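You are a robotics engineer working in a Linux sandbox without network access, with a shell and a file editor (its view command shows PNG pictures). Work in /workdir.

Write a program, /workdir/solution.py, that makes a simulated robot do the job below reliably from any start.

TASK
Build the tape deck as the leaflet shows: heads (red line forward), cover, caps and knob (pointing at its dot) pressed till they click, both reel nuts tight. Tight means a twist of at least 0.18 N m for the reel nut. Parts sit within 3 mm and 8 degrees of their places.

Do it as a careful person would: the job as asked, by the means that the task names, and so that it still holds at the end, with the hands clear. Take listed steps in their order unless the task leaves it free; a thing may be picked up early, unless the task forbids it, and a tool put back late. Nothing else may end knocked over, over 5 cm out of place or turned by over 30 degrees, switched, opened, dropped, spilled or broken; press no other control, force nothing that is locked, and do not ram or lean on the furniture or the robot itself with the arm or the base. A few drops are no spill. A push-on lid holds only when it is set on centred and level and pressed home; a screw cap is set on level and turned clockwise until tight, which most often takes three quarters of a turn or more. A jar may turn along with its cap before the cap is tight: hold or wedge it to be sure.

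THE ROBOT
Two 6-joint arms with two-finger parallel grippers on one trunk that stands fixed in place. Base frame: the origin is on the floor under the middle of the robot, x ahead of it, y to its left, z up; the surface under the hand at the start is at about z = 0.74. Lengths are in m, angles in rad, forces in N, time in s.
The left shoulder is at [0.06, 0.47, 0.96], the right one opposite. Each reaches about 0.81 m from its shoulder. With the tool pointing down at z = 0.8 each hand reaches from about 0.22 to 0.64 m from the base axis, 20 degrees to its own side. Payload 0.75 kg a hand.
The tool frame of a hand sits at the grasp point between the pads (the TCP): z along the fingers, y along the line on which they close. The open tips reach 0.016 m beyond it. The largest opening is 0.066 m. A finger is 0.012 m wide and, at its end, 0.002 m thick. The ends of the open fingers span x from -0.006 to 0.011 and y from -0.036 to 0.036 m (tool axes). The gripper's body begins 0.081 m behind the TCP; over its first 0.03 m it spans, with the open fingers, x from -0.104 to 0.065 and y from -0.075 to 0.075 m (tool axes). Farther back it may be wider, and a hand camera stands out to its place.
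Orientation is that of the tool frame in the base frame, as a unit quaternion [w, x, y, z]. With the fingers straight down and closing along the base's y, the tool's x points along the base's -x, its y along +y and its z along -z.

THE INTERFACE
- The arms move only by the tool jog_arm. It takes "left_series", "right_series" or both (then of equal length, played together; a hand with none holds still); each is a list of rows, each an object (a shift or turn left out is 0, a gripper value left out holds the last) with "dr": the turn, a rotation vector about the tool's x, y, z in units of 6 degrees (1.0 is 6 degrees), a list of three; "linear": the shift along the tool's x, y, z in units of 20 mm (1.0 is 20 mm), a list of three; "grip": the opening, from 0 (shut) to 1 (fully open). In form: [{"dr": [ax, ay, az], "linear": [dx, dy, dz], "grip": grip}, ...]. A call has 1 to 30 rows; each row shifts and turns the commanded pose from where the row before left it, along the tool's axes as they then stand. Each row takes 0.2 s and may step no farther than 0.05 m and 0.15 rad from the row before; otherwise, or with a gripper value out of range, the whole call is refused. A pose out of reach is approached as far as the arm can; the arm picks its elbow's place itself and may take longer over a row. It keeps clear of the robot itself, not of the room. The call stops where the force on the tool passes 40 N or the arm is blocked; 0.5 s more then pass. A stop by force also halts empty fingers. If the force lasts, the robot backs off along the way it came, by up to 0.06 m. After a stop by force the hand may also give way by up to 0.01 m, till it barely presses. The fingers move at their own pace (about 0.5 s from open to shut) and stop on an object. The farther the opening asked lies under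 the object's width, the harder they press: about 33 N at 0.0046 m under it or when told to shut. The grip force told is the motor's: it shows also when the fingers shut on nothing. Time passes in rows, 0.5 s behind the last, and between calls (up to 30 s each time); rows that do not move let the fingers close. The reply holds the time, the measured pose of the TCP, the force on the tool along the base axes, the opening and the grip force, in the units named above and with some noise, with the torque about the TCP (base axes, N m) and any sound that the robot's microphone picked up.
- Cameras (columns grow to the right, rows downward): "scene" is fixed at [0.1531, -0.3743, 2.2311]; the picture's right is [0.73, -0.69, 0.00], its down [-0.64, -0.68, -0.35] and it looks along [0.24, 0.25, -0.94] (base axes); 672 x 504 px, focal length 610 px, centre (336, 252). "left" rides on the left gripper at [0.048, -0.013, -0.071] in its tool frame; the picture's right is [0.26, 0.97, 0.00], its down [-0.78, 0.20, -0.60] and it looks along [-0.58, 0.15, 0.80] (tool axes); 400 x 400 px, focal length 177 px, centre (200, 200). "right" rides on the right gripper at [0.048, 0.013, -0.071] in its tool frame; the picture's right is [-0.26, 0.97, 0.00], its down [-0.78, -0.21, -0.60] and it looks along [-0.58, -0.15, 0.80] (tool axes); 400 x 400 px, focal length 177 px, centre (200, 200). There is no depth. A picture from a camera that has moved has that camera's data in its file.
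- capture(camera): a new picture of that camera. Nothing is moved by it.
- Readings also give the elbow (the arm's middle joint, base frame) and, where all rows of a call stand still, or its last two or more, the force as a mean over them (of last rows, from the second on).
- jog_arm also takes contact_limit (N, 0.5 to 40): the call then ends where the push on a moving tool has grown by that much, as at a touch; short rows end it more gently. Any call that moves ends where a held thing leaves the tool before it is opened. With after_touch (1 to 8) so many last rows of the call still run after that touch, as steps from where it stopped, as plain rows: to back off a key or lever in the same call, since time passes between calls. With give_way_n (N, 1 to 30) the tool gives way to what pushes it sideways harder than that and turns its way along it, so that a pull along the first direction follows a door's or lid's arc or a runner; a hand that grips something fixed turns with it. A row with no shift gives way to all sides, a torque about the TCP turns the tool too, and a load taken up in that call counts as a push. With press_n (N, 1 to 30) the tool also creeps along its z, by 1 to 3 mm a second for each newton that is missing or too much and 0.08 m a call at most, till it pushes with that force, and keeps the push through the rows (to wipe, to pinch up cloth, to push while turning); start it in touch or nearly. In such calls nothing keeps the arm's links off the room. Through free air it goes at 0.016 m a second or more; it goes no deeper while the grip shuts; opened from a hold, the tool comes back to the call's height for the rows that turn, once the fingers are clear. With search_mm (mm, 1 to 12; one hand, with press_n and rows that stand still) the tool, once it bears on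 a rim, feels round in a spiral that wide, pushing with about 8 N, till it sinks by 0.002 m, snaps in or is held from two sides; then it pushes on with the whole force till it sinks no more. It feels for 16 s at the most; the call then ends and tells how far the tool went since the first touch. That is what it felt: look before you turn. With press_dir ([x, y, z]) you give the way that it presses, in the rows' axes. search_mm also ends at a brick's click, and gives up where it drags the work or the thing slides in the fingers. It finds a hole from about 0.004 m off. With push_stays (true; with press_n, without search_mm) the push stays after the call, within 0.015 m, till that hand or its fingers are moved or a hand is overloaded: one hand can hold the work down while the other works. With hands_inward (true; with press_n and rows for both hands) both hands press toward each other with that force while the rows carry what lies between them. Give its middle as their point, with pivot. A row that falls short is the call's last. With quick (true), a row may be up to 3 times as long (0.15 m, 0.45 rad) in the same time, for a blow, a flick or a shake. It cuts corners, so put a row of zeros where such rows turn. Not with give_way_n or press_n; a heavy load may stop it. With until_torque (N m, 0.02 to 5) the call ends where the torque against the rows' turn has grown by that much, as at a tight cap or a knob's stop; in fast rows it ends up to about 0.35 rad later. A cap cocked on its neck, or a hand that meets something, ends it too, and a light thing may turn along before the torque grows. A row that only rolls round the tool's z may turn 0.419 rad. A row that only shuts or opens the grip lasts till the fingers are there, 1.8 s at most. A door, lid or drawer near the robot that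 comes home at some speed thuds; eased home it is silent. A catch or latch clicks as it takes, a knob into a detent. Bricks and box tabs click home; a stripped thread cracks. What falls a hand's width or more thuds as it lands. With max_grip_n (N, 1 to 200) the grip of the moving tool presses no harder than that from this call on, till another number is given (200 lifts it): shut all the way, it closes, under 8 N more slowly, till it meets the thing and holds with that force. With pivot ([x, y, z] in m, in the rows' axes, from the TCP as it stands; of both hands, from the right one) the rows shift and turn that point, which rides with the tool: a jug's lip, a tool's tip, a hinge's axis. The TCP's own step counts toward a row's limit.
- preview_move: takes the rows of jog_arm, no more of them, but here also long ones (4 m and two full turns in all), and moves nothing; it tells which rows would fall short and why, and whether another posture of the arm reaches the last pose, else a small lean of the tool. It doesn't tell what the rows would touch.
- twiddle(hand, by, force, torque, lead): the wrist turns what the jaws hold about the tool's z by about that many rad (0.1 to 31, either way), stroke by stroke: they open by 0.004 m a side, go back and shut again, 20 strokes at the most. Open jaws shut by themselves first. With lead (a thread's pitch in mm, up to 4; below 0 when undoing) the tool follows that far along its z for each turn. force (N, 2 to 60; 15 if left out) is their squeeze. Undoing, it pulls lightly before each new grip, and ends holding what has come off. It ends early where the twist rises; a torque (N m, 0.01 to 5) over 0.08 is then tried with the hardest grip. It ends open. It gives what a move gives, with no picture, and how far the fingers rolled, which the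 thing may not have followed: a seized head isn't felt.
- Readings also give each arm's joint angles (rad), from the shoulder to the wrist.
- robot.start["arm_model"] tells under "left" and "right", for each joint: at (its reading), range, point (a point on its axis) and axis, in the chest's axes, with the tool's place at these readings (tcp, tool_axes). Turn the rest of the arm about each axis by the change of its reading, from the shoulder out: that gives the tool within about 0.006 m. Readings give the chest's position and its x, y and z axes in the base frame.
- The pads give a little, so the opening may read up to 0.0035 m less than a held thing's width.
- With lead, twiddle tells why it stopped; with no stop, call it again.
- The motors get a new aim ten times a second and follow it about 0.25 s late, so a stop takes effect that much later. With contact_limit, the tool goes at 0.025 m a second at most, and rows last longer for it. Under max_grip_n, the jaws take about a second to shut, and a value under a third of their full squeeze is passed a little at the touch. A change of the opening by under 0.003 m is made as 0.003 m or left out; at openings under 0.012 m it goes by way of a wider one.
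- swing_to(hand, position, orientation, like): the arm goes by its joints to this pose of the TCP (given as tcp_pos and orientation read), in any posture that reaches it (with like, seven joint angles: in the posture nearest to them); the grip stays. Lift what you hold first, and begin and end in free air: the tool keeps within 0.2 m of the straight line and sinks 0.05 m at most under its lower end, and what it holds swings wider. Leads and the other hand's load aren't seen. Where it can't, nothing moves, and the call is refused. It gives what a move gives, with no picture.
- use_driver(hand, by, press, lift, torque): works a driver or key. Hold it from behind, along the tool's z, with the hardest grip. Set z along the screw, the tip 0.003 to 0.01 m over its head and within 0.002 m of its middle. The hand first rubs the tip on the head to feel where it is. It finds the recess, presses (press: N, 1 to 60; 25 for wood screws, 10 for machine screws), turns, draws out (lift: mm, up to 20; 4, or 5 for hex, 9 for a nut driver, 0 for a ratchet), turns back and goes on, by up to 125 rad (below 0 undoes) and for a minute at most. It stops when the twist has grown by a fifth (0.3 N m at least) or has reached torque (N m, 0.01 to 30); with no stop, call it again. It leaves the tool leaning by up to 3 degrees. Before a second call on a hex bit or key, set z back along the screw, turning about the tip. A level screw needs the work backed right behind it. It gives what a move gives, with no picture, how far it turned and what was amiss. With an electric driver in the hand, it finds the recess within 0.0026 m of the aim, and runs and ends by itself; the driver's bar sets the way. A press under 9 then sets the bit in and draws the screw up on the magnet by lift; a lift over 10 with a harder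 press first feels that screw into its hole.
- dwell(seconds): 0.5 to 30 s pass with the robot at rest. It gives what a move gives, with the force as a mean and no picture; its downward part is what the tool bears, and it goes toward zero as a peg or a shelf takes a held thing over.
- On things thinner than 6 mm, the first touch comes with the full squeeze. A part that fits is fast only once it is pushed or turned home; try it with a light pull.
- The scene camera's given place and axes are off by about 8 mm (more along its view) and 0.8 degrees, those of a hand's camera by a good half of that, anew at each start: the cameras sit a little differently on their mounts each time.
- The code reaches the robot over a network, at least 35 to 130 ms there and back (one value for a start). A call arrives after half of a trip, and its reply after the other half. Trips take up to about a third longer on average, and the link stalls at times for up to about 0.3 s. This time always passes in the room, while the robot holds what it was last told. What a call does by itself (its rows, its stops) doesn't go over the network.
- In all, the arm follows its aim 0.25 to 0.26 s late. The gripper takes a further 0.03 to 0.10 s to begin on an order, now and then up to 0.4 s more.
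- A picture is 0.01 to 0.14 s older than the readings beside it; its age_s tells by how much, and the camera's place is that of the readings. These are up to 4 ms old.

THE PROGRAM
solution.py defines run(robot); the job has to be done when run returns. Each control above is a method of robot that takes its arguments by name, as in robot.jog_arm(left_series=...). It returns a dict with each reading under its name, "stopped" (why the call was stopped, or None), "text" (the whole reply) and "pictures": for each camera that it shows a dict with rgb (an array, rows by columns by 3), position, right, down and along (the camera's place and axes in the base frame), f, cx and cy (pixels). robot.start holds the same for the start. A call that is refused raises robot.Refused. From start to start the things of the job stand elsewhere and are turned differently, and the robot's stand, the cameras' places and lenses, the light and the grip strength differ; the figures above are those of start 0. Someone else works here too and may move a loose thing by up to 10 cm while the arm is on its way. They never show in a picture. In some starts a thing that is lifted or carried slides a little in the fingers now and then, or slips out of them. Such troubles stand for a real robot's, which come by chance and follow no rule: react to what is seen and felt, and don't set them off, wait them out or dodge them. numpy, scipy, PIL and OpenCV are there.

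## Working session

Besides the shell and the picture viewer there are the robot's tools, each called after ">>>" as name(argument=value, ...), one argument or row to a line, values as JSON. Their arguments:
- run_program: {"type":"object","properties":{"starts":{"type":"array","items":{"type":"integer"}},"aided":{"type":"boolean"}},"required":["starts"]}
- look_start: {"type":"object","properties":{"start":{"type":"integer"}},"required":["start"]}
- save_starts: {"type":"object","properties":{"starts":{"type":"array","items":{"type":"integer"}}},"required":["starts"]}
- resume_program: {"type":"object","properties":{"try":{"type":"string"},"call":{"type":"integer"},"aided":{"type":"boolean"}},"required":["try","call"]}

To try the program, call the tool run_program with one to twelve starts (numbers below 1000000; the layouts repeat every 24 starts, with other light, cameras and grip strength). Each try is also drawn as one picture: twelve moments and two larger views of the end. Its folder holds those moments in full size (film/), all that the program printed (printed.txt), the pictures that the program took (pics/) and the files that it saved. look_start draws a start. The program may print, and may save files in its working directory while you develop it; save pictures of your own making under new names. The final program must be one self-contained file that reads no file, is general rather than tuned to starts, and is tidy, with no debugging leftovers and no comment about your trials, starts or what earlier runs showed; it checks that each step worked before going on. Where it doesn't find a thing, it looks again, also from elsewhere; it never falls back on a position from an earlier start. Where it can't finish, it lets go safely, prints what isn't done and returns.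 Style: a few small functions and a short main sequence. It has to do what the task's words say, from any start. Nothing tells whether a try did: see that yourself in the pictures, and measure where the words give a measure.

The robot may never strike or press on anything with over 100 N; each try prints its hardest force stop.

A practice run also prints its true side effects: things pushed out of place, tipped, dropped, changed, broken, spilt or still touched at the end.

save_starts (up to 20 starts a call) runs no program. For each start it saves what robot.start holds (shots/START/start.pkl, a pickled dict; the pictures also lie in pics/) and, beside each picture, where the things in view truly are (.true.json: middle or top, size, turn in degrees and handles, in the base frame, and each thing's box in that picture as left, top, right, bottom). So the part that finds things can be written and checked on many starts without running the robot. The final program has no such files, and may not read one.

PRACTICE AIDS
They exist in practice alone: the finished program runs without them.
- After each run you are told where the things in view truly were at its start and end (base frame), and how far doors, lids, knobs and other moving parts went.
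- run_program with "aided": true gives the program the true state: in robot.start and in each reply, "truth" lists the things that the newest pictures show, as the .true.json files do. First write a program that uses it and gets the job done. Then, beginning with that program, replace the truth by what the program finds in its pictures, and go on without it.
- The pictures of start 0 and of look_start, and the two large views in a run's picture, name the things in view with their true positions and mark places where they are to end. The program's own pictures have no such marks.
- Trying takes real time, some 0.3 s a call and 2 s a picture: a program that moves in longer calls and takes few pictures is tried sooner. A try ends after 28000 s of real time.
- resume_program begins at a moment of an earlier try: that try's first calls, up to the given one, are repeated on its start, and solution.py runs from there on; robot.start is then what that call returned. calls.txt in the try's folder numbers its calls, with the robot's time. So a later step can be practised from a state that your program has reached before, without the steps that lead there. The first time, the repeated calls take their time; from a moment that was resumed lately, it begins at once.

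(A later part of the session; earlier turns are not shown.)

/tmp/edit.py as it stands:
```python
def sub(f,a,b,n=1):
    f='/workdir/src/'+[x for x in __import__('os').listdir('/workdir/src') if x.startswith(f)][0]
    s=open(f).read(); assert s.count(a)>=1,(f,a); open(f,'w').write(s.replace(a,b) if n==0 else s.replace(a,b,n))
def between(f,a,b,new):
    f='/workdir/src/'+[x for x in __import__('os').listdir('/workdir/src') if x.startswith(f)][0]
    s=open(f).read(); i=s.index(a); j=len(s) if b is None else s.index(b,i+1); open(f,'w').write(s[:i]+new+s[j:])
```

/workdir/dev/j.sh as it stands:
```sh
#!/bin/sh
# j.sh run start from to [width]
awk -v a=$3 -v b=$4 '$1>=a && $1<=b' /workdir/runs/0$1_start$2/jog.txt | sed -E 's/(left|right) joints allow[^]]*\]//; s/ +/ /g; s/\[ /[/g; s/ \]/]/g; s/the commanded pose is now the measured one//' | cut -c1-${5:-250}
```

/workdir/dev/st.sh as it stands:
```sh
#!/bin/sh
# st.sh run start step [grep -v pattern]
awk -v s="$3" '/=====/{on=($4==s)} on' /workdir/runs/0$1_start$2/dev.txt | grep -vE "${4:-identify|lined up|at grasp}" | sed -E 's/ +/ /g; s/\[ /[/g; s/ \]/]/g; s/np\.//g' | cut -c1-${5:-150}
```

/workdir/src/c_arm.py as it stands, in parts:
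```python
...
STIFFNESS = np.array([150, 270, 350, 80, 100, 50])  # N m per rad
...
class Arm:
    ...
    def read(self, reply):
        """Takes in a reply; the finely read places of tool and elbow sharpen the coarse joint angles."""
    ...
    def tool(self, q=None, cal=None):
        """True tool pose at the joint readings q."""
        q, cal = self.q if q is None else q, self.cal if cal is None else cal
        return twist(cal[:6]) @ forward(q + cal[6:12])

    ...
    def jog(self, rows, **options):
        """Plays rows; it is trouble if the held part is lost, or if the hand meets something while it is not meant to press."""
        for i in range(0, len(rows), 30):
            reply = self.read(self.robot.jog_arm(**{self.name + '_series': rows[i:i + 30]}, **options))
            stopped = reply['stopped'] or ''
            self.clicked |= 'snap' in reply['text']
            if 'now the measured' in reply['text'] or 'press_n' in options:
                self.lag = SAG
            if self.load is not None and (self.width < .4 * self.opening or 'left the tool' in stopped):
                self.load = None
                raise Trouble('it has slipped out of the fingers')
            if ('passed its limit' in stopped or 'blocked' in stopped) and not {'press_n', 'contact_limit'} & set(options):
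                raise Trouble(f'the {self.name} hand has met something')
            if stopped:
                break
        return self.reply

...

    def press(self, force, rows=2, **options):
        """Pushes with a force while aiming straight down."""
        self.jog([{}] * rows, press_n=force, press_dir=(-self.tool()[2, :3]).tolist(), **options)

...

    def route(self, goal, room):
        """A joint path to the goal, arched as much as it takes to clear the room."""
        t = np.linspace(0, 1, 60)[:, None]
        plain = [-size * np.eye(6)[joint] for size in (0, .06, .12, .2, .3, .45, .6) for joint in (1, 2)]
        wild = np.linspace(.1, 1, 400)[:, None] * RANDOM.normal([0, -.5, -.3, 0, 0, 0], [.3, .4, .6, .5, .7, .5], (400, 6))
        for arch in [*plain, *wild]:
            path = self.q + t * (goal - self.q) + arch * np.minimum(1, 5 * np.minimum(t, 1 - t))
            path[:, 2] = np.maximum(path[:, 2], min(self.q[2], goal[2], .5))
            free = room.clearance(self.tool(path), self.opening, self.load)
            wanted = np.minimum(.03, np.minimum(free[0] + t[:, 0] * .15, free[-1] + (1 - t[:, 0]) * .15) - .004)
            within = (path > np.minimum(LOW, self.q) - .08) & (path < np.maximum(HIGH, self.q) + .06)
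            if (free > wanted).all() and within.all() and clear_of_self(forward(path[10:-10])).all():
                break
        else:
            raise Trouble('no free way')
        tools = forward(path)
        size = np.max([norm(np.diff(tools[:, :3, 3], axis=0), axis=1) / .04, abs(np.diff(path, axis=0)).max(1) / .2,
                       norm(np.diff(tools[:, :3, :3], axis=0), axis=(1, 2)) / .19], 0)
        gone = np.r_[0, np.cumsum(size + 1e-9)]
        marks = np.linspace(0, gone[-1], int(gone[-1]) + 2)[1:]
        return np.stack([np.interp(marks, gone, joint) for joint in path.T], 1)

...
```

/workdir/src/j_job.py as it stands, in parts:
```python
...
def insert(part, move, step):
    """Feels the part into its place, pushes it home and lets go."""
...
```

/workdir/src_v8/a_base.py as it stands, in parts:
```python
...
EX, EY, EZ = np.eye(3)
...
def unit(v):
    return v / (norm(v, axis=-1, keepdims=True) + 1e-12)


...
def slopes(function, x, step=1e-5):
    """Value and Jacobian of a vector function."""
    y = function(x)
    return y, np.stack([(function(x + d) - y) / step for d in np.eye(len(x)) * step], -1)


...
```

```bash
cd /workdir && python3 - <<'EOF'
import sys; sys.path.insert(0,'dev')
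from edit import sub, between
sub('src/c_arm.py', """            if 'now the measured' in reply['text'] or 'press_n' in options:
""", """            if stopped or 'press_n' in options:
""")
s=open('src/c_arm.py').read()
a=s.index("    def press(self"); b=s.index("    def route(self")
s=s[:a]+'''    def press(self, force, rows=2, way=-EZ, **options):
        """Pushes with a force, then takes the push off again."""
        if not self.jog([{}] * rows, press_n=force, press_dir=(way @ self.tool()[:3, :3]).tolist(), **options)['stopped']:
            self.ease_off(way)

    def ease_off(self, way=-EZ):
        """A stop at the slightest touch draws the arm's aim back to where the tool is."""
        self.jog([{'linear': (.4 * way @ self.tool()[:3, :3]).tolist()}], contact_limit=.5)

    def bear_down(self, force):
        """Pushes hard on what the hand touches; the aim leans so that the soft joints add no push to the side."""
        J = slopes(lambda q: self.tool(q)[:3, 3], self.q)[1]
        way = unit(-J / STIFFNESS @ J[2])
        self.press(min(-force * way[2], 30), 14, way)

'''+s[b:]
open('src/c_arm.py','w').write(s)
EOF
cat dev/edit.py; dev/st.sh 26 88 8 'identify|at grasp|orient' 190 | head -40; echo; dev/st.sh 26 75 8 'identify|at grasp|orient' 190 | head -50
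```

```text
def sub(f,a,b,n=1):
    f='/workdir/src/'+[x for x in __import__('os').listdir('/workdir/src') if x.startswith(f)][0]
    s=open(f).read(); assert s.count(a)>=1,(f,a); open(f,'w').write(s.replace(a,b) if n==0 else s.replace(a,b,n))
def between(f,a,b,new):
    f='/workdir/src/'+[x for x in __import__('os').listdir('/workdir/src') if x.startswith(f)][0]
    s=open(f).read(); i=s.index(a); j=len(s) if b is None else s.index(b,i+1); open(f,'w').write(s[:i]+new+s[j:])
 225 499 ===== 8 guide roller
 232 516 inspected guide roller [172.62 -58.03 -67.5] -> guide roller [173.1 -57.31 -67.5] up [0. 0. 1.] score 1.11
 232 516 drag right tool z [0.26 0. -0.97] x [-0.97 0. -0.26] at [3.99 -6.91 7.] by [-0. -150. 0.] cost 4.2
 238 531 dragged [-1.87 -34.45 -10.29] [4.6, 3.1, 0.5] [-0.04, 0.12, -0.07]
 242 537 deck 1.00 [-0.56 -0.15 0. 0. 0. 0.75]
 249 553 inspected guide roller [171.24 -91.76 -67.5] -> play head [174.69 -83.29 -63.5] up [1. 0. 0.] score 0.60
 255 563 seek guide roller 3 [327 -190 -59] 0.57 [287 -2 -59] 0.52 [127 -152 13] 0.52 [127 53 13] 0.46 [127 -18 13] 0.34 [312 -125 -59] 0.32
 261 571 inspected guide roller [327.24 -190.22 -59.59] -> guide roller [336.05 -202.84 -65.34] up [0.12 0.91 0.41] score 0.59
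 267 581 inspected guide roller [336.05 -202.84 -65.34] -> play head [341.29 -205.57 -64.5] up [0. 0. -1.] score 0.63
 273 586 seek guide roller 3 [285 9 -61] 0.62 [319 -128 -59] 0.52 [53 -237 -61] 0.40 [295 -34 -61] 0.36 [308 -92 -61] 0.27 [171 59 -61] 0.25
 279 597 inspected guide roller [285.4 9.59 -61.2] -> guide roller [287.73 21.67 -64.94] up [-0.28 0.89 -0.35] score 0.66
 286 611 inspected guide roller [287.73 21.67 -64.94] -> guide roller [289.71 7.34 -63.9] up [0.25 0.88 0.41] score 0.67
 286 611 PRINT Trouble with the guide roller: there is no way to get at it.
 286 611 TROUBLE there is no way to get at it
 289 616 deck 1.00 [-0.56 -0.09 0. 0. 0. 0.27]
 297 636 inspected guide roller [289.71 7.34 -63.9] -> guide roller [290.4 6.05 -64.8] up [0.23 0.88 -0.42] score 0.73
 297 636 PRINT Trouble with the guide roller: there is no way to get at it.
 297 636 TROUBLE there is no way to get at it
 300 641 deck 1.00 [-0.61 0.11 -0. -0. -0. -0.88]
 308 661 inspected guide roller [290.4 6.05 -64.8] -> guide roller [290.52 6.85 -64.55] up [0.11 0.9 0.42] score 0.72
 308 661 PRINT Trouble with the guide roller: there is no way to get at it.
 308 661 TROUBLE there is no way to get at it
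 311 666 deck 1.00 [-0.79 -0.16 -0. -0. -0. -0.75]
 319 685 inspected guide roller [290.52 6.85 -64.55] -> guide roller [290.79 9.99 -66.] up [-0.02 0.92 0.4] score 0.72
 319 685 PRINT Trouble with the guide roller: there is no way to get at it.
 319 685 TROUBLE there is no way to get at it
 322 691 deck 1.00 [-0.23 0.07 -0. -0. -0. -0.05]
 328 698 inspected guide roller [290.79 9.99 -66.] -> guide roller [290.55 8.41 -65.94] up [-0.05 0.93 -0.38] score 0.69
 328 698 PRINT Trouble with the guide roller: there is no way to get at it.
 328 698 TROUBLE there is no way to get at it
 331 704 deck 1.00 [-0.65 0.45 -0. -0. -0. -0.91]
 337 712 inspected guide roller [290.55 8.41 -65.94] -> guide roller [289.62 9.68 -64.75] up [-0.16 0.91 0.37] score 0.68
 337 712 PRINT Trouble with the guide roller: there is no way to get at it.
 337 712 TROUBLE there is no way to get at it
 340 717 deck 1.00 [-0.88 -0.11 -0. -0. -0. -0.52]
 348 737 inspected guide roller [289.62 9.68 -64.75] -> guide roller [289.77 9.39 -63.35] up [0.05 0.91 0.41] score 0.72
 348 737 PRINT Trouble with the guide roller: there is no way to get at it.
 348 737 TROUBLE there is no way to get at it
 351 742 deck 1.00 [-0.68 -0.1 -0. -0. -0. -0.43]
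 359 762 inspected guide roller [289.77 9.39 -63.35] -> guide roller [288.72 11.89 -61.83] up [-0.15 0.9 0.41] score 0.68

 41 96 ===== 8 guide roller
 48 109 inspected guide roller [172.91 -94.09 -67.5] -> guide roller [172.95 -94.49 -67.5] up [0. 0. 1.] score 1.22
 48 109 drag right tool z [0.13 -0. -0.99] x [0.99 -0. 0.13] at [-3.99 -6.91 7.] by [-0. -120. 0.] cost 3.2
 56 124 dragged [0.17 -33.45 -11.28] [5.2, 3.5, 0.7] [-0.18, 0.21, -0.06]
 58 126 PRINT Trouble with the guide roller: the right hand has met something.
 58 126 TROUBLE the right hand has met something
 62 132 deck 1.00 [3.75 3.5 0.06 0.07 -0.08 33.64]
 68 147 inspected guide roller [181.08 -118.54 -67.44] -> guide roller [168.6 -126.12 -61.2] up [0. 1. 0.] score -0.07
 74 158 seek guide roller 3 [183 -82 -67] 1.24 [128 28 13] 0.73 [129 -30 13] 0.37 [128 -48 13] 0.33 [-91 -37 13] 0.33 [-95 -139 11] 0.31
 80 168 inspected guide roller [183.01 -82.59 -67.5] -> guide roller [182.68 -82.68 -67.5] up [0. 0. 1.] score 1.28
 86 177 inspected guide roller [182.68 -82.68 -67.5] -> guide roller [182.71 -82.53 -67.5] up [0. 0. 1.] score 1.24
 86 177 move right tool z [0.26 0.02 -0.97] x [-0.96 -0.07 -0.26] way [0. 0. 1.] cost 4.0
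 88 182 hover guide roller score 1.47 moved [0.58 0.34 0.]
 97 195 gripped 24.7 of 26.6 miss in tool [2.16 -0.02 1.65 -1.71 8.26 1.17]
 99 196 gauge 0.62 was 0.48 shift [0.07 -0. 0.97] turn [0. -0.05 0.] w 24.7
 99 196 next True [-40. 138. 17.] up [0. 0. 1.] tool z [0.22 0.13 -0.97] cost 0.3
 101 199 gauge 0.52 was 0.47 shift [-0.09 0. 0.72] turn [0. 0.66 0.] w 24.7
 103 202 lined up True [0.08 0.09 27.49]
 104 209 searched False [-0.07 0.16 1.23] sank
 104 209 pressed False [-0.07 0.16 1.23] [-1.9, -2.8, 3.1]
 113 226 examined guide roller [-0.1 -0.75 0.43 0. 0. 0.] score 0.45Traceback (most recent call last):
  File "<stdin>", line 3, in <module>
  File "/workdir/dev/edit.py", line 2, in sub
    f='/workdir/src/'+[x for x in __import__('os').listdir('/workdir/src') if x.startswith(f)][0]
                      ~~~~~~~~~~~~~~~~~~~~~~~~~~~~~~~~~~~~~~~~~~~~~~~~~~~~~~~~~~~~~~~~~~~~~~~~^^^
IndexError: list index out of range
```

```bash
cd /workdir && python3 - <<'EOF'
import sys; sys.path.insert(0,'dev')
from edit import sub, between
sub('c_', """            if 'now the measured' in reply['text'] or 'press_n' in options:
""", """            if stopped or 'press_n' in options:
""")
between('c_', "    def press(self", "    def route(self", '''    def press(self, force, rows=2, way=-EZ, **options):
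        """Pushes with a force, then takes the push off again."""
        if not self.jog([{}] * rows, press_n=force, press_dir=(way @ self.tool()[:3, :3]).tolist(), **options)['stopped']:
            self.ease_off(way)

    def ease_off(self, way=-EZ):
        """A stop at the slightest touch draws the arm's aim back to where the tool is."""
        self.jog([{'linear': (.4 * way @ self.tool()[:3, :3]).tolist()}], contact_limit=.5)

    def bear_down(self, force):
        """Pushes hard on what the hand touches; the aim leans so that the soft joints add no push to the side."""
        J = slopes(lambda q: self.tool(q)[:3, 3], self.q)[1]
        way = unit(-J / STIFFNESS @ J[2])
        self.press(min(-force * way[2], 30), 14, way)

''')
EOF
cat dev/cramp.py dev/cramp2.py dev/decks.py; sed -n 1,40p dev/o.py; grep -H -E "drag" runs/025_start*/dev.txt | sed -E 's/ +/ /g' | cut -c6-170
```

```text
exec(open('/workdir/dev/o.py').read())
CASES=[(71,14,221),(55,6,291),(59,27,208),(62,175,312),(65,18,298),(68,132,-211),(71,132,-211),(59,160,-240),(51,173,-95),(65,166,-36),(62,194,109),(71,-143,210),(63,-91,184),(62,-47,285),(59,13,-407),(66,12,-424)]
def case(s,x,y):
    b=bench_of(s); p=min([p for p in b.parts if p.kind not in FIXTURES],key=lambda p:norm(p.middle[:2]-np.array([x,y])*MM)); return b,p
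def draw(s,x,y,cell=.0008,half=.12):
    b,p=case(s,x,y); room=b.room(p); c=p.middle
    X,Y=np.meshgrid(np.arange(c[0]+half,c[0]-half,-cell),np.arange(c[1]+half,c[1]-half,-cell),indexing='ij')
    h=-room.above(np.stack([X,Y,0*X+TABLE],-1),0) if not room.roofs else None
    roofs,room.roofs=room.roofs,[]; h=-room.above(np.stack([X,Y,0*X+TABLE],-1),0)
    im=cv2.applyColorMap(np.uint8(np.clip(h/.11*255,0,255)),cv2.COLORMAP_JET)[...,::-1].copy()
    px=lambda P:np.int32(np.c_[(c[1]+half-P[:,1])/cell,(c[0]+half-P[:,0])/cell])
    for m,r,_ in roofs: cv2.polylines(im,[px(m+circle(r,60))],True,(255,255,255))
    cv2.polylines(im,[cv2.convexHull(px(place(p.pose,p.shape.hull)))],True,(255,0,255),2)
    for a in b.arms:
        d=unit((a.cal[:3]-c)*[1,1,0]); cv2.line(im,*map(tuple,px(np.array([c+d*.09,c+d*.115])).tolist()),(255,255,255),2)
        cv2.putText(im,'%d'%(1e3*norm((a.cal[:3]-c)[:2])),tuple(px(np.array([c+d*.08]))[0].tolist()),0,.4,(255,255,255),1)
    cv2.putText(im,'%d %s up %s'%(s,p.kind,np.round(p.pose[2,:3],1)),(3,15),0,.42,(255,255,255),1); return im
if __name__=='__main__': montage([draw(*c) for c in CASES],4)
exec(open('/workdir/dev/cramp.py').read().split("if __name__")[0])
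def rough(part,n=60000):
    shape=part.shape
    if shape.is_round:
        a=RANDOM.uniform(0,2*np.pi,n); normals=np.c_[np.cos(a),np.sin(a),0*a]; normals[::5]=EZ
    else: normals=np.r_[np.eye(3),-np.eye(3)][RANDOM.integers(6,size=n)]
    normals=normals@part.pose[:3,:3].T
    y=unit(normals+RANDOM.normal(size=(n,3))*ROLL*RANDOM.random((n,1)))
    z=RANDOM.normal(size=(n,3)); z[:,2]=-abs(z[:,2])*1.5; z=unit(z-y*(z*y).sum(1)[:,None]); x=np.cross(y,z)
    R=np.stack([x,y,z],-1); hull=place(part.pose,shape.hull)-part.middle
    off=np.c_[RANDOM.uniform(-5,5,n),np.zeros(n),RANDOM.uniform(-4,7,n)]*MM
    tools=frame(R,part.middle)@frame(p=off)@AT_TIP
    width=2*abs(y@hull[:8 if not shape.is_round else None].T).max(1)
    return tools,width,angle_between(y,normals),off
for c in CASES:
    b,p=case(*c); room=b.room(p); out=[]
    for arm in b.arms:
        r=Reaches(arm,alike(p.kind,p.pose),flank_grasps(p.kind),room,p.shape.hull); out.append(int(np.isfinite(r.cost).sum()))
    s=''
    for ROLL in (0,.3):
      tools,width,roll,off=rough(p)
      for arm in b.arms:
        q=arm.solve(tools); i=np.nonzero(np.isfinite(q[...,0]).any(1)&(roll<.5))[0]; best=[]
        free=np.full(len(tools),-1.)
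        for w in np.unique(np.ceil(width[i]*1e3)):
            j=i[np.ceil(width[i]*1e3)==w]; free[j]=np.minimum(room.fingers(tools[j],w*MM+4*MM,1),room.body(tools[j],1))
        k=np.nonzero(free>.5*MM)[0]
        s+=' | %s %d'%(arm.name[0],len(k))
        if len(k): j=k[np.argmin(roll[k]+20*abs(off[k,0])-20*off[k,2])]; s+=' tilt %.0f roll %.0f off %s'%(np.degrees(np.arccos(-tools[j,2,2])),np.degrees(roll[j]),np.int32(off[j]*1e3))
    print(c,p.kind,out,s,flush=True)
exec(open('/workdir/dev/off.py').read())
from scipy.optimize import minimize
res=.002; gx,gy=np.meshgrid(np.arange(1.0,.1,-res),np.arange(.75,-.85,-res),indexing='ij')
def ortho(p,z):
    uv=proj(p,np.stack([gx,gy,0*gx+z],-1).reshape(-1,3)).reshape(*gx.shape,2).astype(np.float32)-.5
    return cv2.remap(p['rgb'],uv,None,cv2.INTER_LINEAR)
out={};ims=[]
for s in range(24):
    st=start(s); im=ortho(st['pictures']['scene'],.80).astype(np.float32)
    b=np.clip(im.min(2)-50,0,60)*(im.min(2)>.6*im.max(2))
    best=None
    for yaw in np.arange(-25,25.1,1):
        k=np.zeros((240,240),np.float32)
        def rect(a,bb,v): cv2.fillConvexPoly(k,np.int32(np.round((np.array([[a,bb],[a,-bb],[-a,-bb],[-a,bb]])@rv([0,0,np.radians(yaw)])[:2,:2].T)[:,::-1]/-res*16+120*16)),v,shift=4)
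        rect(.148,.176,-1); rect(.14,.168,1); rect(.132,.16,0)
        sc=cv2.filter2D(b,-1,k); i=np.unravel_index(sc.argmax(),sc.shape)
        if best is None or sc[i]>best[0]: best=(sc[i],gx[i],gy[i],yaw)
    out[s]=best[1:]; X,Y,yaw=best[1:]; R=rv([0,0,np.radians(yaw)])
    T=dict(erase=(-.072,.052),play=(-.072,-.028),knob=(-.109,.131),pL=(-.042,.144),pR=(-.042,-.144),spL=(.06,.083),spR=(.06,-.083))
    print(s,'%.3f %.3f %3.0f'%best[1:],' '.join('%s %.2f/%.2f'%(k,*[np.linalg.norm((R@[*v,0]+[X,Y,0]-SH[h])[:2]) for h in SH]) for k,v in T.items()))
    o=ortho(st['pictures']['scene'],.745); ims.append(o)
pickle.dump(out,open('dev/decks.pkl','wb'))
import os,glob,json,pickle,time,sys,copy
from PIL import Image
for _f in sorted(glob.glob('/workdir/src/*.py')): exec(compile(open(_f).read(),_f,'exec'))
np.set_printoptions(precision=3, suppress=True, linewidth=220)
def say(*a): print(*a)
class FakeRobot:
    def __init__(s,n): s.start=pickle.load(open(f'/workdir/shots/{n%24}/start.pkl','rb'))
def loadrun(run,start=None,own=False):
    d=glob.glob(f'/workdir/runs/{run:03d}_start{"*" if start is None else start}')[0] if isinstance(run,int) else run
    D=pickle.load(open(d+'/dump.pkl','rb')); n=int(d.split('start')[-1].split('_')[0]); arms={}
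    for k,v in D['arms'].items():
        a=arms[k]=Arm(FakeRobot(n),k); a.cal,a.doubt,a.nominal_mount=v['cal'],v['doubt'],v['nominal_mount']
    pics=[]
    for i,p in enumerate(D['pics']):
        a=arms[p['arm']]; a.q,a.width=p['q'],p['width']; c=a.cal
        if own: a.cal=p['cal']
        P=Picture(a,dict(rgb=p['rgb'],f=p['f'],cx=200,cy=200)); P.tag=p['tag']; P.index=i; P.cal0=p['cal']; pics.append(P); a.cal=c
    return arms,pics,D
def truth(n): return json.load(open(glob.glob(f'/workdir/shots/{n%24}/pics/*scene*.true.json')[0]))['things']
def montage(ims, cols, name='/tmp/m.png'):
    h = max(i.shape[0] for i in ims); w = max(i.shape[1] for i in ims)
    W = np.zeros((h * ((len(ims) + cols - 1) // cols), w * cols, 3), np.uint8)
    for k, i in enumerate(ims): W[k // cols * h:k // cols * h + i.shape[0], k % cols * w:k % cols * w + i.shape[1]] = i
    Image.fromarray(W).save(name)
def overlay(p,pts=(),k=1,text='',centre=None,rad=None,size=200,gamma=1):
    if centre is None: A=np.array([[k,0,(k-1)/2],[0,k,(k-1)/2.]]); n=int(400*k)
    else:
        Y=place(p.view,np.array(centre)); u=p.pixels(Y); k=size/2/(rad/norm(Y)*p.focal*(norm(Y)/Y[2])**1.5); n=size; A=np.array([[k,0,n/2-k*u[0]],[0,k,n/2-k*u[1]]])
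    im=cv2.warpAffine(255*(p.rgb/255)**gamma,A,(n,n),flags=cv2.INTER_CUBIC).clip(0,255).astype(np.uint8)
    for X,c in zip(pts,[(255,0,255),(0,255,255),(0,255,0),(255,255,0)]*20):
        X=np.asarray(X)
        if not len(X): continue
        uv=X if X.shape[-1]==2 else p.project(X)
        for u in np.clip(uv@A[:,:2].T+A[:,2],-99,3000): cv2.circle(im,np.int32(u*16),11,c,-1,cv2.LINE_AA,4)
    cv2.putText(im,str(text),(3,13),0,.45,(255,255,0),1); return im

_loadrun=loadrun
def loadrun(run,start=None,own=False):
    arms,pics,D=_loadrun(run,start,own)
    for p,d in zip(pics,D['pics']): p.truth=d.get('truth')
025_start75/dev.txt: 555 1107 drag right tool z [ 0.13 -0. -0.99] x [ 0.99 -0. 0.13] at [-3.99 -6.91 7. ] by [ -0. -120. 0.] cost 3.2
025_start75/dev.txt: 592 1178 drag right tool z [ 0.13 -0. -0.99] x [ 0.99 -0. 0.13] at [-3.99 -6.91 7. ] by [ -0. -120. 0.] cost 3.2
025_start75/dev.txt: 628 1238 drag right tool z [ 0.13 -0. -0.99] x [ 0.99 -0. 0.13] at [-3.99 -6.91 7. ] by [ -0. -120. 0.] cost 3.1
025_start75/dev.txt: 662 1300 drag right tool z [ 0.13 -0. -0.99] x [ 0.99 -0. 0.13] at [0. 0. 7.] by [ -0. -120. 0.] cost 1.4
025_start83/dev.txt: 753 1449 drag right tool z [ 0.24 -0.16 -0.96] x [-0.84 -0.52 -0.13] at [0. 0. 7.] by [ 0. 30. 0.] cost 3.4
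025_start86/dev.txt: 139 276 drag left tool z [-0.04 -0.25 -0.97] x [-0.17 -0.95 0.26] at [ 0. 0. 10.] by [21.21 21.21 0. ] cost 1.3
025_start86/dev.txt: 576 1153 drag left tool z [ 0.17 -0.47 -0.87] x [ 0.3 -0.81 0.5 ] at [0. 0. 5.] by [-31.06 115.91 0. ] cost 1.6
025_start88/dev.txt: 72 127 drag left tool z [ 0.57 -0.21 -0.79] x [ 0.75 -0.27 0.61] at [ 0. 0. 10.] by [-25.98 -15. 0. ] cost 0.8
025_start88/dev.txt: 91 162 drag left tool z [ 0.32 -0.38 -0.87] x [ 0.56 -0.66 0.5 ] at [ 0. 0. 10.] by [-30. 0. 0.] cost 0.8
025_start88/dev.txt: 110 208 drag left tool z [ 0.47 -0.17 -0.87] x [ 0.81 -0.3 0.5 ] at [ 0. 0. 10.] by [-30. 0. 0.] cost 0.5
025_start88/dev.txt: 803 1560 drag right tool z [ 0.16 0.32 -0.93] x [-0.93 -0.27 -0.25] at [0. 0. 7.] by [ -0. -150. 0.] cost 3.6
025_start88/dev.txt: 841 1629 drag right tool z [ 0.21 0.29 -0.93] x [-0.96 -0.1 -0.25] at [0. 0. 7.] by [ -0. -150. 0.] cost 3.0
025_start92/dev.txt: 702 1395 drag right tool z [ 0.26 0. -0.97] x [-0. -1. -0.] at [-3.99 6.91 7. ] by [-120. 0. 0.] cost 4.1
```

```bash
cd /workdir && dev/j.sh 26 88 233 239 230; dev/j.sh 26 75 52 58 230; grep -h -A3 -E " drag " runs/025_start*/dev.txt runs/026_start8[46]/dev.txt | grep -vE "^--|deck|orient" | sed -E 's/ +/ /g; s/\[ /[/g' | cut -c1-150; sed -n 40,89p dev/o.py | cut -c1-220
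```

```text
233 523.5 r follow 27 q [445 1117 508 -105 1265 433] tip [177.89 -63.45 -4.48] w 65.8 F [-1.3, -1.3, 0.4] T [-0.01, 0.02, 0.01] G 0.1 | 
234 524.7 r grip 1 q [446 1121 540 -108 1237 433] tip [176.06 -64.05 -16.18] w 0.0 F [4.4, 2.7, -1.0] T [-0.04, 0.02, 0.0] G 26.4 | 
235 525.9 r follow 3 q [439 1145 581 -110 1134 457] tip [183.84 -64.22 -41.09] w 0.0 F [1.4, 0.6, 0.7] T [-0.04, 0.04, 0.0] G 25.5 | 
236 527.5 r settle 5 q [443 1148 614 -118 1105 456] tip [180.86 -64.45 -52.37] w 0.0 F [1.6, 0.8, 0.9] T [0.0, 0.05, 0.01] G 26.0 | 
237 529.0 r press 5 {'press_n': 3} q [442 1160 613 -121 1087 458] tip [182.33 -64.59 -59.59] w 0.0 F [-3.7, -1.6, 5.6] T [0.02, 0.06, 0.02] G 25.6 | 
238 531.2 r follow 8 {'press_n': 3} q [388 1093 783 -106 991 424] tip [180.45 -98.99 -69.85] w 0.0 F [4.6, 3.1, 0.5] T [-0.04, 0.12, -0.07] G 25.7 | 
239 532.6 r follow 4 q [384 986 800 -102 1083 408] tip [177.91 -103.23 -12.72] w 0.0 F [1.1, 0.5, -1.4] T [0.01, -0.04, -0.06] G 25.8 | 
52 116.6 r settle 5 q [515 1062 782 -151 1213 -2646] tip [172.63 -99.65 -54.03] w 0.0 F [0.8, 0.9, 1.3] T [0.0, 0.03, 0.0] G 25.4 | 
53 118.2 r settle 5 q [517 1062 789 -153 1210 -2645] tip [171. -99.77 -55.89] w 0.0 F [0.6, 1.1, 1.2] T [0.01, 0.01, 0.03] G 25.7 | 
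54 119.8 r settle 5 q [509 1058 789 -149 1208 -2649] tip [173.63 -102.54 -53.91] w 0.0 F [-0.3, 0.5, 0.6] T [0.05, 0.03, -0.03] G 25.3 | 
55 121.4 r press 5 {'press_n': 3} q [508 1069 791 -149 1188 -2649] tip [175.16 -102.24 -60.38] w 0.0 F [-0.6, -0.1, 7.1] T [0.11, 0.46, -0.01] G 25.5 | 
56 123.5 r follow 8 {'press_n': 3} q [456 1011 949 -147 1081 -2686] tip [175.32 -135.72 -71.64] w 0.0 F [5.2, 3.5, 0.7] T [-0.18, 0.21, -0.06] G 25.9 | 
57 125.0 r follow 4 q [450 1008 938 -135 1164 -2695] tip [163.45 -142.95 -68.63] w 0.0 F [25.0, 13.4, -22.4] T [-0.58, 0.17, -0.64] G 25.4 | 
58 125.9 r grip 1 stopped in row 1 (right hand): the force on the tool passed its limit at 40 N (the readings are from after the stop);  q [461 995 930 -120 1160 -2683] tip [165.58 -132.46 -58.74] w 24.3 F [0.0, 0.0, 0.2] T [-0.04
 555 1107 drag right tool z [0.13 -0. -0.99] x [0.99 -0. 0.13] at [-3.99 -6.91 7. ] by [-0. -120. 0.] cost 3.2
 574 1150 identify guide roller -0.15 []
 574 1150 inspected guide roller [172.86 -214.32 -67.5 ] -> guide roller [172.83 -209.5 -61.2 ] up [0. 1. 0.] score -0.15
 580 1158 seek guide roller 3 [173 -95 -67] 1.34 [-60 -202 -61] 0.51 [123 -103 13] 0.46 [-44 -217 -49] 0.44 [31 -154 14] 0.30 [123 -143 13] 0.29
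 592 1178 drag right tool z [0.13 -0. -0.99] x [0.99 -0. 0.13] at [-3.99 -6.91 7. ] by [-0. -120. 0.] cost 3.2
 610 1212 identify guide roller -0.14 []
 610 1212 inspected guide roller [173.54 -215.12 -67.5 ] -> guide roller [162.48 -214.35 -61.2 ] up [0. 1. 0.] score -0.14
 616 1219 seek guide roller 3 [172 -95 -67] 1.45 [116 -105 13] 0.72 [-48 -203 -49] 0.48 [114 -152 13] 0.47 [28 -165 13] 0.28 [-17 -252 -59] 0.26
 628 1238 drag right tool z [0.13 -0. -0.99] x [0.99 -0. 0.13] at [-3.99 -6.91 7. ] by [-0. -120. 0.] cost 3.1
 644 1274 identify guide roller -0.14 []
 644 1274 inspected guide roller [172.47 -215.08 -67.5 ] -> guide roller [175.61 -204.9 -61.2 ] up [0. 1. 0.] score -0.14
 650 1282 seek guide roller 3 [171 -97 -67] 1.39 [116 -105 13] 0.74 [-58 -203 -61] 0.48 [114 -152 13] 0.48 [30 -170 13] 0.35 [-17 -252 -59] 0.23
 662 1300 drag right tool z [0.13 -0. -0.99] x [0.99 -0. 0.13] at [0. 0. 7.] by [-0. -120. 0.] cost 1.4
 680 1334 identify guide roller -0.14 []
 680 1334 inspected guide roller [170.87 -217.75 -67.5 ] -> guide roller [164.47 -224.57 -61.2 ] up [0. 1. 0.] score -0.14
 686 1341 seek guide roller 3 [174 -175 -67] 1.33 [-52 -203 -49] 0.47 [113 -152 13] 0.43 [21 -170 13] 0.34 [115 -108 13] 0.33 [-17 -253 -59] 0.29
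 753 1449 drag right tool z [0.24 -0.16 -0.96] x [-0.84 -0.52 -0.13] at [0. 0. 7.] by [0. 30. 0.] cost 3.4
 770 1483 identify guide roller 1.26 [('knob', 1.14), ('erase head', 0.61), ('play head', 0.58)]
 770 1483 inspected guide roller [160.65 -209.2 -67.5 ] -> guide roller [157.52 -210.86 -67.5 ] up [0. 0. 1.] score 1.26
 770 1483 move right tool z [0.16 0.2 -0.97] x [0.6 0.76 0.26] way [0. 0. 1.] cost 2.2
 139 276 drag left tool z [-0.04 -0.25 -0.97] x [-0.17 -0.95 0.26] at [0. 0. 10.] by [21.21 21.21 0. ] cost 1.3
 156 309 identify record head 1.39 []
 156 309 inspected record head [196.35 334.14 -64.5 ] -> record head [177.53 315.49 -66.63] up [0.03 1. -0.03] score 1.39
 156 309 move left tool z [-0.13 -0.06 -0.99] x [-0.96 -0.25 0.14] way [0. 0. 1.] cost 7.5
 576 1153 drag left tool z [0.17 -0.47 -0.87] x [0.3 -0.81 0.5 ] at [0. 0. 5.] by [-31.06 115.91 0. ] cost 1.6
 595 1198 identify spacer 1.19 []
 595 1198 inspected spacer [162.38 225.49 -69.5 ] -> spacer [166.63 217.42 -69.5 ] up [0. 0. 1.] score 1.19
 595 1198 move left tool z [0.5 -0.03 -0.87] x [-0.86 0.05 -0.5 ] way [0. 0. 1.] cost 3.9
 72 127 drag left tool z [0.57 -0.21 -0.79] x [0.75 -0.27 0.61] at [0. 0. 10.] by [-25.98 -15. 0. ] cost 0.8
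 91 162 identify erase head 1.52 [('knob', 0.63), ('play head', 0.78)]
 91 162 inspected erase head [118.8 216.68 -64.5 ] -> erase head [130.59 224.38 -64.5 ] up [0. 1. 0.] score 1.52
 91 162 drag left tool z [0.32 -0.38 -0.87] x [0.56 -0.66 0.5 ] at [0. 0. 10.] by [-30. 0. 0.] cost 0.8
 110 208 identify erase head 1.49 [('knob', 0.62), ('record head', 0.73), ('play head', 0.79)]
 110 208 inspected erase head [100.59 224.38 -64.5 ] -> erase head [111.74 227.84 -64.5 ] up [0. -1. 0.] score 1.49
 110 208 drag left tool z [0.47 -0.17 -0.87] x [0.81 -0.3 0.5 ] at [0. 0. 10.] by [-30. 0. 0.] cost 0.5
 130 252 identify erase head 1.38 [('knob', 0.59)]
 130 252 inspected erase head [81.74 227.84 -64.5 ] -> erase head [96.36 230.91 -64.5 ] up [0. -1. 0.] score 1.38
 130 252 move left tool z [0.34 -0.05 -0.94] x [0.93 -0.12 0.34] way [0. 0. 1.] cost 13.7
 803 1560 drag right tool z [0.16 0.32 -0.93] x [-0.93 -0.27 -0.25] at [0. 0. 7.] by [-0. -150. 0.] cost 3.6
 822 1598 identify guide roller -0.14 []
 822 1598 inspected guide roller [173. -207.43 -67.5 ] -> guide roller [168.89 -220.86 -61.2 ] up [0. 1. 0.] score -0.14
 828 1606 seek guide roller 3 [173 -57 -67] 0.95 [294 -47 -59] 0.55 [338 -204 -61] 0.52 [65 -79 13] 0.42 [309 -118 -59] 0.37 [-47 -204 -49] 0.35
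 841 1629 drag right tool z [0.21 0.29 -0.93] x [-0.96 -0.1 -0.25] at [0. 0. 7.] by [-0. -150. 0.] cost 3.0
 856 1662 identify guide roller 1.25 [('pinch roller', 0.27), ('knob', 0.89), ('erase head', 0.51), ('play head', 0.59)]
 856 1662 inspected guide roller [173.49 -207.06 -67.5 ] -> guide roller [174.89 -197.82 -67.5 ] up [0. 0. 1.] score 1.25
 856 1662 move right tool z [0.13 -0.02 -0.99] x [0.97 -0.19 0.13] way [0. 0. 1.] cost 0.5
 702 1395 drag right tool z [0.26 0. -0.97] x [-0. -1. -0.] at [-3.99 6.91 7. ] by [-120. 0. 0.] cost 4.1
 721 1435 identify guide roller 1.15 [('pinch roller', 0.15), ('knob', 0.83), ('erase head', 0.49), ('play head', 0.43)]
 721 1435 inspected guide roller [13.93 -211.8 -67.5 ] -> guide roller [19.96 -216.22 -67.5 ] up [0. 0. 1.] score 1.15
 721 1435 move right tool z [0.01 -0.13 -0.99] x [0.07 -0.99 0.13] way [0. 0. 1.] cost 0.2
 10 23 drag left tool z [0.13 -0.02 -0.99] x [-0.98 0.17 -0.13] at [0. 0. 10.] by [21.21 21.21 0. ] cost 0.2
 19 44 dragged [24.19 20.17 -0.3 ] [-4.3, -0.6, 4.6] [0.03, 0.0, 0.03]
    for p,d in zip(pics,D['pics']): p.truth=d.get('truth')
    for a in arms.values(): a.white=D['arms'][a.name].get('white') if D['arms'][a.name].get('white') is not None else plate_colour([p for p in pics if p.arm is a][:8]) if any(p.arm is a for p in pics) else None
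    return arms,pics,D

NAME={'roller spacer':'spacer','roller cap':'cap','head cover':'cover'}
def seen_edges(shape,M,p):
    E=shape.edges; eye=place(inv(M),p.camera[:3,3]); f=lambda n:((eye-E[:,:3])*n).sum(1)>0
    a,b=f(E[:,6:9]),f(E[:,9:12]); return place(M,E[(a^b)|(a&b&(E[:,12]>0)),:3])
def marks(shape,M,p):
    o=[np.zeros((0,3))]; eye=place(inv(M),p.camera[:3,3])
    for k,S in shape.spots.items():
        if k in('red','steel') and k!=shape.paint: o.append(place(M,S[(S[:,6]>0)&(((eye-S[:,:3])*S[:,3:6]).sum(1)>0),:3]))
    if 'green' in shape.spots and shape.paint!='green': o.append(place(M,[[0,0,-.018]]))
    return np.concatenate(o)
def show(shape,M,p,text='',size=160,gamma=.8):
    return overlay(p,[seen_edges(shape,M,p),marks(shape,M,p)],text=text,centre=M[:3,3],rad=shape.size.max()*.6+.012,size=size,gamma=gamma)

def ortho(pics,z=TABLE,cell=.002,xr=(-.28,.42),yr=(-.62,.68)):
    x,y=np.meshgrid(np.arange(xr[1],xr[0],-cell),np.arange(yr[1],yr[0],-cell),indexing='ij'); P=np.stack([x,y,0*x+z],-1); A=0;W=1e-12
    for p in pics:
        uv=p.project(P); d=p.camera[:3,3]-P; w=sample(p.free,uv)*(d[...,2]/norm(d,axis=-1))**30*(place(p.view,P)[...,2]>.02)
        A=A+sample(p.rgb,uv)*w[...,None]; W=W+w
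    return np.uint8(np.clip(A/W[...,None],0,255))

def runfolder(run,start): return glob.glob(f'/workdir/runs/{run:03d}_start{start}*')[0]
def metas(run,start):
    f=open(runfolder(run,start)+'/meta.pkl','rb'); o=[]
    while True:
        try: o.append(pickle.load(f))
        except Exception: return o
class Run:
    def __init__(s,run,start):
        s.dir=runfolder(run,start); s.meta=metas(run,start); s.pics={m['n']:m for m in s.meta if m.get('pic')}; s.files=dict(zip(s.pics,sorted(glob.glob(s.dir+'/pics/*.png'),key=lambda f:int(os.path.basename(f).split('_'
    def pic(s,n):
        m=s.pics[n]; a=copy.copy(s.arms[m['arm']]); a.cal,a.nominal_mount,a.q,a.width,a.white=m['cal'],m['mount'],m['q'],m['width'],m['white']
        P=Picture(a,dict(rgb=np.array(Image.open(s.files[n]).convert('RGB')),f=m['f'],cx=200,cy=200)); P.n=n; P.by=m['by']; P.truth=m['truth']; return P
    def by(s,word): return [n for n,m in s.pics.items() if word in m['by']]

def note(**k): pass
def stock(d,name='stock.pkl'):
    D=pickle.load(open(getattr(d,'dir',d)+'/'+name,'rb')); o=[]
    for d in D['parts']: p=Part(d['kind'],d['pose'],d['score']); p.__dict__.update(d); o.append(p)
    return o
def bench_of(start,names=('inspected.pkl','stock.pkl')):
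    for name in names:
        fs=sorted(glob.glob(f'/workdir/runs/*_start{start}/{name}'))
        if fs: break
    b=Bench(FakeRobot(start)); D=pickle.load(open(fs[-1],'rb'))
    for a,d in zip(b.arms,D['arms']): a.__dict__.update({k:v for k,v in d.items() if k in('cal','doubt','nominal_mount','white')})
    b.parts=stock(os.path.dirname(fs[-1]),name); return b
```

```bash
cd /workdir && cat src/g_scene.py
```

```text
# ---------------------------------------------------------------- the things on the table

COUNTS = {'spacer': 3, 'cap': 3, 'guide roller': 2, 'reel table': 2, 'reel nut': 2}
TRAYS, REELS = ('left tray', 'right tray'), ('full reel', 'empty reel')
FIXTURES, LARGE = TRAYS + ('leaflet', 'stand'), REELS + ('cover', 'reel table')
SMALL = tuple(kind for kind in SHAPES if kind not in FIXTURES + LARGE)
ONE_WAY_UP = ('cap', 'reel nut')
PEGS = {'left tray': [(-29, 72), (-29, 27), (-29, -17)], 'right tray': [(30, 80), (30, 28), (30, -26)]}
TRAY, STAND = TABLE + 12 * MM, TABLE + 36 * MM
YAWS = turn(EZ, np.arange(36) * 10 * DEG)
LIKELY, SURE = .45, .5      # agreement of a part with pictures from afar and from close by
UNSEEN = [block((-300, 300), (-700, 700), 0)] + [block((200 + 25 * i, 600), (-330, 330), -25 + 45 * i) for i in range(6)]


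def over_deck(points, margin=0.):
    return (abs(points[..., :2]) < PLATE + margin).all(-1)


class Part:
    def __init__(self, kind, pose, score=1.):
        self.kind, self.shape, self.pose, self.score = kind, SHAPES[kind], pose, score
        self.checked = self.fitted = False

    @property
    def middle(self):
        return self.pose[:3, 3]

    def top(self):
        return place(self.pose, self.shape.hull)[:, 2].max()

    def merit(self):
        """Of two parts seen in one place, the one that explains more."""
        return (self.score - .2) * self.shape.scale ** .5

    def outlines(self):
        """Point sets that stand for the part in a Room."""
        if self.kind == 'leaflet':
            return [place(self.pose, box_points((x, x + 50), (-220, 220), (0, 10), 1000)) for x in range(-160, 140, 50)]
        if self.kind in TRAYS:
            return [place(self.pose, P) for P in [self.shape.hull] + [disc(*peg, 3, 12) for peg in PEGS[self.kind]]]
        if self.on_stand():
            return self.stand().outlines()
        return [place(self.pose, P) for P in np.split(self.shape.hull, [8] if self.kind.endswith('head') else [])]

    def on_stand(self):
        return self.kind in REELS and STAND < self.middle[2] < STAND + .012

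    def stand(self):
        return Part('stand', shift(*self.middle[:2], (TABLE + STAND) / 2))

    def covers(self, points, margin=0.):
        """Whether points lie within the part's outline."""
        local = abs(place(inv(self.pose), points))
        if self.shape.is_round:
            local[..., 0], local[..., 1] = norm(local[..., :2], axis=-1), 0
        return (local < self.shape.size / 2 + margin).all(-1)

    def overlaps(self, other):
        return ((self.kind in FIXTURES) == (other.kind in FIXTURES)
                and (self.covers(other.middle, 3 * MM) or other.covers(self.middle, 3 * MM)))


def missing(parts, kinds=LARGE + SMALL):
    return [kind for kind in kinds if sum(p.kind == kind for p in parts) < COUNTS.get(kind, 1)]


def room_of(parts, more=()):
    roofs = [(p.middle.tolist(), 64 * MM, 6.5 * MM) for p in parts if p.on_stand()]
    return Room(DECK + [points for p in parts for points in p.outlines()] + list(more), roofs)


def lying(shape, R):
    """The shape turned by R, with its lowest point at height zero."""
    return shift(z=-place(R, shape.hull)[:, 2].min()) @ R


def rests(kind):
    """The ways in which a kind of thing lies on a level surface."""
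    shape, upright, flipped, side = SHAPES[kind], np.eye(4), turn(EX, np.pi), turn(EX, np.pi / 2)
    if kind == 'leaflet':
        return [lying(shape, turn(EY, -60 * DEG))]
    if kind in FIXTURES + REELS + ('cover',):
        return [lying(shape, upright)]
    if kind.endswith('head'):
        return [shift(z=10 * MM)] + [lying(shape, R) for R in (upright, flipped, *(side @ YAWS[::9]))]
    if kind == 'knob':
        return [lying(shape, R) for R in (upright, flipped, *(side @ YAWS[::9]))]
    return [lying(shape, R) for R in ((upright, flipped, side) if kind in ONE_WAY_UP else (upright, side))]


def leanings(kind):
    """Ways in which a small round part may lean on something."""
    tilts = (20, 35, 55) if kind in SMALL and SHAPES[kind].is_round else ()
    return [lying(SHAPES[kind], turn(EX, tilt * DEG)) for tilt in tilts]


def all_ways(kind):
    return rests(kind) + leanings(kind)


def floors(kind, spot, parts):
    """Heights of what a thing at that spot may lie on."""
    if kind in FIXTURES:
        return [TABLE]
    lowest = [0.] if over_deck(spot, .005) else [STAND, TABLE] if kind in REELS else [TABLE]
    return lowest + [p.top() for p in parts if p.kind in TRAYS + LARGE and p.covers(np.r_[spot[:2], p.middle[2]], .015)]


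def resting_starts(kind, spot, parts, ways):
    """For each of some ways to lie at a spot, poses to start a search from."""
    yaws = YAWS[np.arange(-2, 3)] if kind in FIXTURES else YAWS
    return [shift(*spot[:2], z) @ yaws @ way for z in floors(kind, spot, parts) for way in ways]


def sight(picture, points, parts):
    """How well a picture shows the points: from nearby, from above, and not behind fingers, deck or reels."""
    ray = picture.camera[:3, 3] - points

    def at_height(z):
        return points + ray * (z - points[..., 2:]) / ray[..., 2:]
    hidden = over_deck(at_height(0), .004) & (points[..., 2] < 0)
    for reel in (p for p in parts if p.on_stand()):
        hidden |= reel.covers(at_height(reel.middle[2])) & (points[..., 2] < STAND)
    steep = np.maximum(ray[..., 2], 0) / norm(ray, axis=-1)
    return sample(picture.free, picture.project(points)) * ~hidden * steep ** 4 / (ray * ray).sum(-1)


def best_views(pictures, point, parts, count=4):
    worth = np.array([sight(p, point[None], parts)[0] for p in pictures])
    return [pictures[i] for i in np.argsort(-worth)[:count] if worth[i] > .08 * worth.max()]


class Overview:
    """Pictures laid together over the table, to tell where a paint shows."""
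    CELL = 3 * MM

    def __init__(self, pictures, parts, deck_too):
        self.pictures, self.parts, self.looks = pictures, parts, {}
        x, y = np.meshgrid(np.arange(-.32, .4, self.CELL), np.arange(-.7, .76, self.CELL), indexing='ij')
        self.points = np.stack([x, y, 0 * x], -1)
        self.points[..., 2] = np.where(over_deck(self.points, .004), 0, TABLE)
        self.allowed = (x > TABLE_EDGE - .03) & (deck_too | (self.points[..., 2] < 0))
        for leaflet in (p for p in parts if p.kind == 'leaflet'):
            local = place(inv(leaflet.pose), self.points)
            self.allowed &= (local[..., 2] > .008) | (abs(local[..., 1]) > .33)

    def evidence(self, paint, height):
        if height not in self.looks:
            points = self.points + height * EZ
            self.looks[height] = [(np.float32(p.project(points)), np.float32(sight(p, points, self.parts) * self.allowed))
                                  for p in self.pictures]
        shown = sum(sample(layer(p, paint, 2), uv) * worth for p, (uv, worth) in zip(self.pictures, self.looks[height]))
        return shown / (1000 * sum(worth for _, worth in self.looks[height]) + 500)

    def patches(self, paint, size, heights, count):
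        """The spots that look most like a patch of that paint and size."""
        maps, size = [self.evidence(paint, h) for h in heights], size / self.CELL
        blobs = np.max([cv2.GaussianBlur(m, (0, 0), .3 * size) - cv2.GaussianBlur(m, (0, 0), .6 * size) for m in maps], 0)
        peaks = np.argwhere((blobs == cv2.dilate(blobs, np.ones((int(size * .6) * 2 + 1,) * 2))) & (blobs > .04))
        return [self.points[i] + heights[0] * EZ for i in sorted(map(tuple, peaks), key=lambda i: -blobs[i])[:count]]

    def candidates(self, kind):
        shape = SHAPES[kind]
        if kind not in SMALL:
            return self.patches(shape.paint, shape.scale, (.048, .024) if kind in REELS else (.024,), 5)
        spots = []
        for paint in {'black': ('black', 'steel', 'brass'), 'steel': ('steel', 'black')}.get(shape.paint, [shape.paint]):
            for new in self.patches(paint, .02, (.012, .024), 14 if paint == shape.paint else 10):
                if all(norm(new - old) > .01 for old in spots):
                    spots.append(new)
        return spots

    def sightings(self, kind, ways):
        """Likely places of a kind of thing that lies in one of these ways, as parts, the best first."""
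        spots = [s for s in self.candidates(kind) if not any(p.covers(s) for p in self.parts if p.kind not in FIXTURES)]
        found, distinct = [guess(kind, best_views(self.pictures, s, self.parts), s, self.parts, ways) for s in spots], []
        for part in sorted(filter(None, found), key=lambda part: -part.score):
            if not any(part.overlaps(p) for p in self.parts + distinct):
                distinct.append(part)
        return distinct


def guess(kind, pictures, spot, parts, ways):
    """A part of that kind near the spot, if the pictures allow for one."""
    if pictures:
        starts, doubt = np.concatenate(resting_starts(kind, spot, parts, ways)), .002 + .1 * SHAPES[kind].scale
        pose, score = search(SHAPES[kind], pictures[:2], starts, [doubt, doubt, 0, 0, 0, .1], max(400, 4 * len(starts)), 4)
        if score > .5 * LIKELY:
            starts[:, :2, 3] = pose[:2, 3]
            return Part(kind, *search(SHAPES[kind], pictures, starts, [doubt / 2, doubt / 2, 0, 0, 0, .1], 900))


def find_leaflet(pictures):
    views = best_views(pictures, np.array([.3, 0, 0]), [])
    starts = shift(.37, 0, TABLE) @ rests('leaflet')[0]
    return Part('leaflet', *search(SHAPES['leaflet'], views, starts[None], [.04, .07, 0, 0, 0, .25], 3000, 14))


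def take_stock(pictures, parts):
    """Adds to the parts the things that the pictures show, the plainest kinds first."""
    for kinds, ways in ((TRAYS, rests), (LARGE, rests), (('reel nut', 'cap'), rests), (SMALL, rests), (SMALL, all_ways)):
        overview = Overview(pictures, parts, False)
        found = [new for kind in missing(parts, kinds) for new in overview.sightings(kind, ways(kind))]
        for new in sorted(found, key=Part.merit, reverse=True):
            if new.score > LIKELY and missing(parts, [new.kind]) and not any(new.overlaps(p) for p in parts):
                parts.append(new)


def tilt(pose, other):
    """Angle between the ways up of two poses, as seen from the part."""
    return angle_between(pose[2, :3], other[2, :3])


def locate(kind, pictures, spot, parts):
    """A part near a spot: lying in one of its ways, or leaning if that fits clearly better."""
    def fits(ways, parts):
        found = [search(shape, pictures, starts, [4 * MM, 4 * MM, 0, 0, 0, .1], 700, 7) for starts in resting_starts(kind, spot, parts, ways)]
        return [pose for pose, _ in sorted(found, key=lambda f: -f[1])]
    shape = SHAPES[kind]
    poses = fits(rests(kind), parts)
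    level = max((Part(kind, *search(shape, pictures, pose[None], [MM, MM, 0, 0, 0, .05], 300)) for pose in poses[:3]), key=Part.merit)
    starts = np.array(poses[:4])
    starts[:, :3, 3] = level.middle
    leaning = max((Part(kind, *search(shape, pictures, np.array(s), [2 * MM, 2 * MM, 2 * MM, a, a, a], 1800, 12))
                   for s, a in ((starts, .4), (fits(leanings(kind), [])[:2], .1)) if len(s)), key=Part.merit)
    ground = room_of(parts).above(leaning.middle + circle(shape.size.max() / 2 + 2 * MM), 0)
    gain = .06 if np.ptp(ground) > 2 * MM else .2
    part = leaning if leaning.score > level.score + gain and tilt(leaning.pose, level.pose) > 9 * DEG else level
    part.pose = orient(kind, part.pose, pictures)
    return part


def identify(kind, pictures, spot, parts):
    """The part at a spot: of the expected kind, unless another kind explains the pictures clearly better."""
    part = locate(kind, pictures, spot, parts)
    rivals = [guess(other, pictures, spot, parts, rests(other)) for other in SMALL if other != kind] if kind in SMALL else []
    say('identify', kind, '%.2f' % part.score, [(r.kind, round(float(r.score), 2)) for r in rivals if r and r.overlaps(part)])
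    rivals = [r for r in rivals if r and r.overlaps(part) and r.score > SURE and r.merit() > 1.15 * part.merit()]
    return locate(max(rivals, key=Part.merit).kind, pictures, spot, parts) if rivals else part
```

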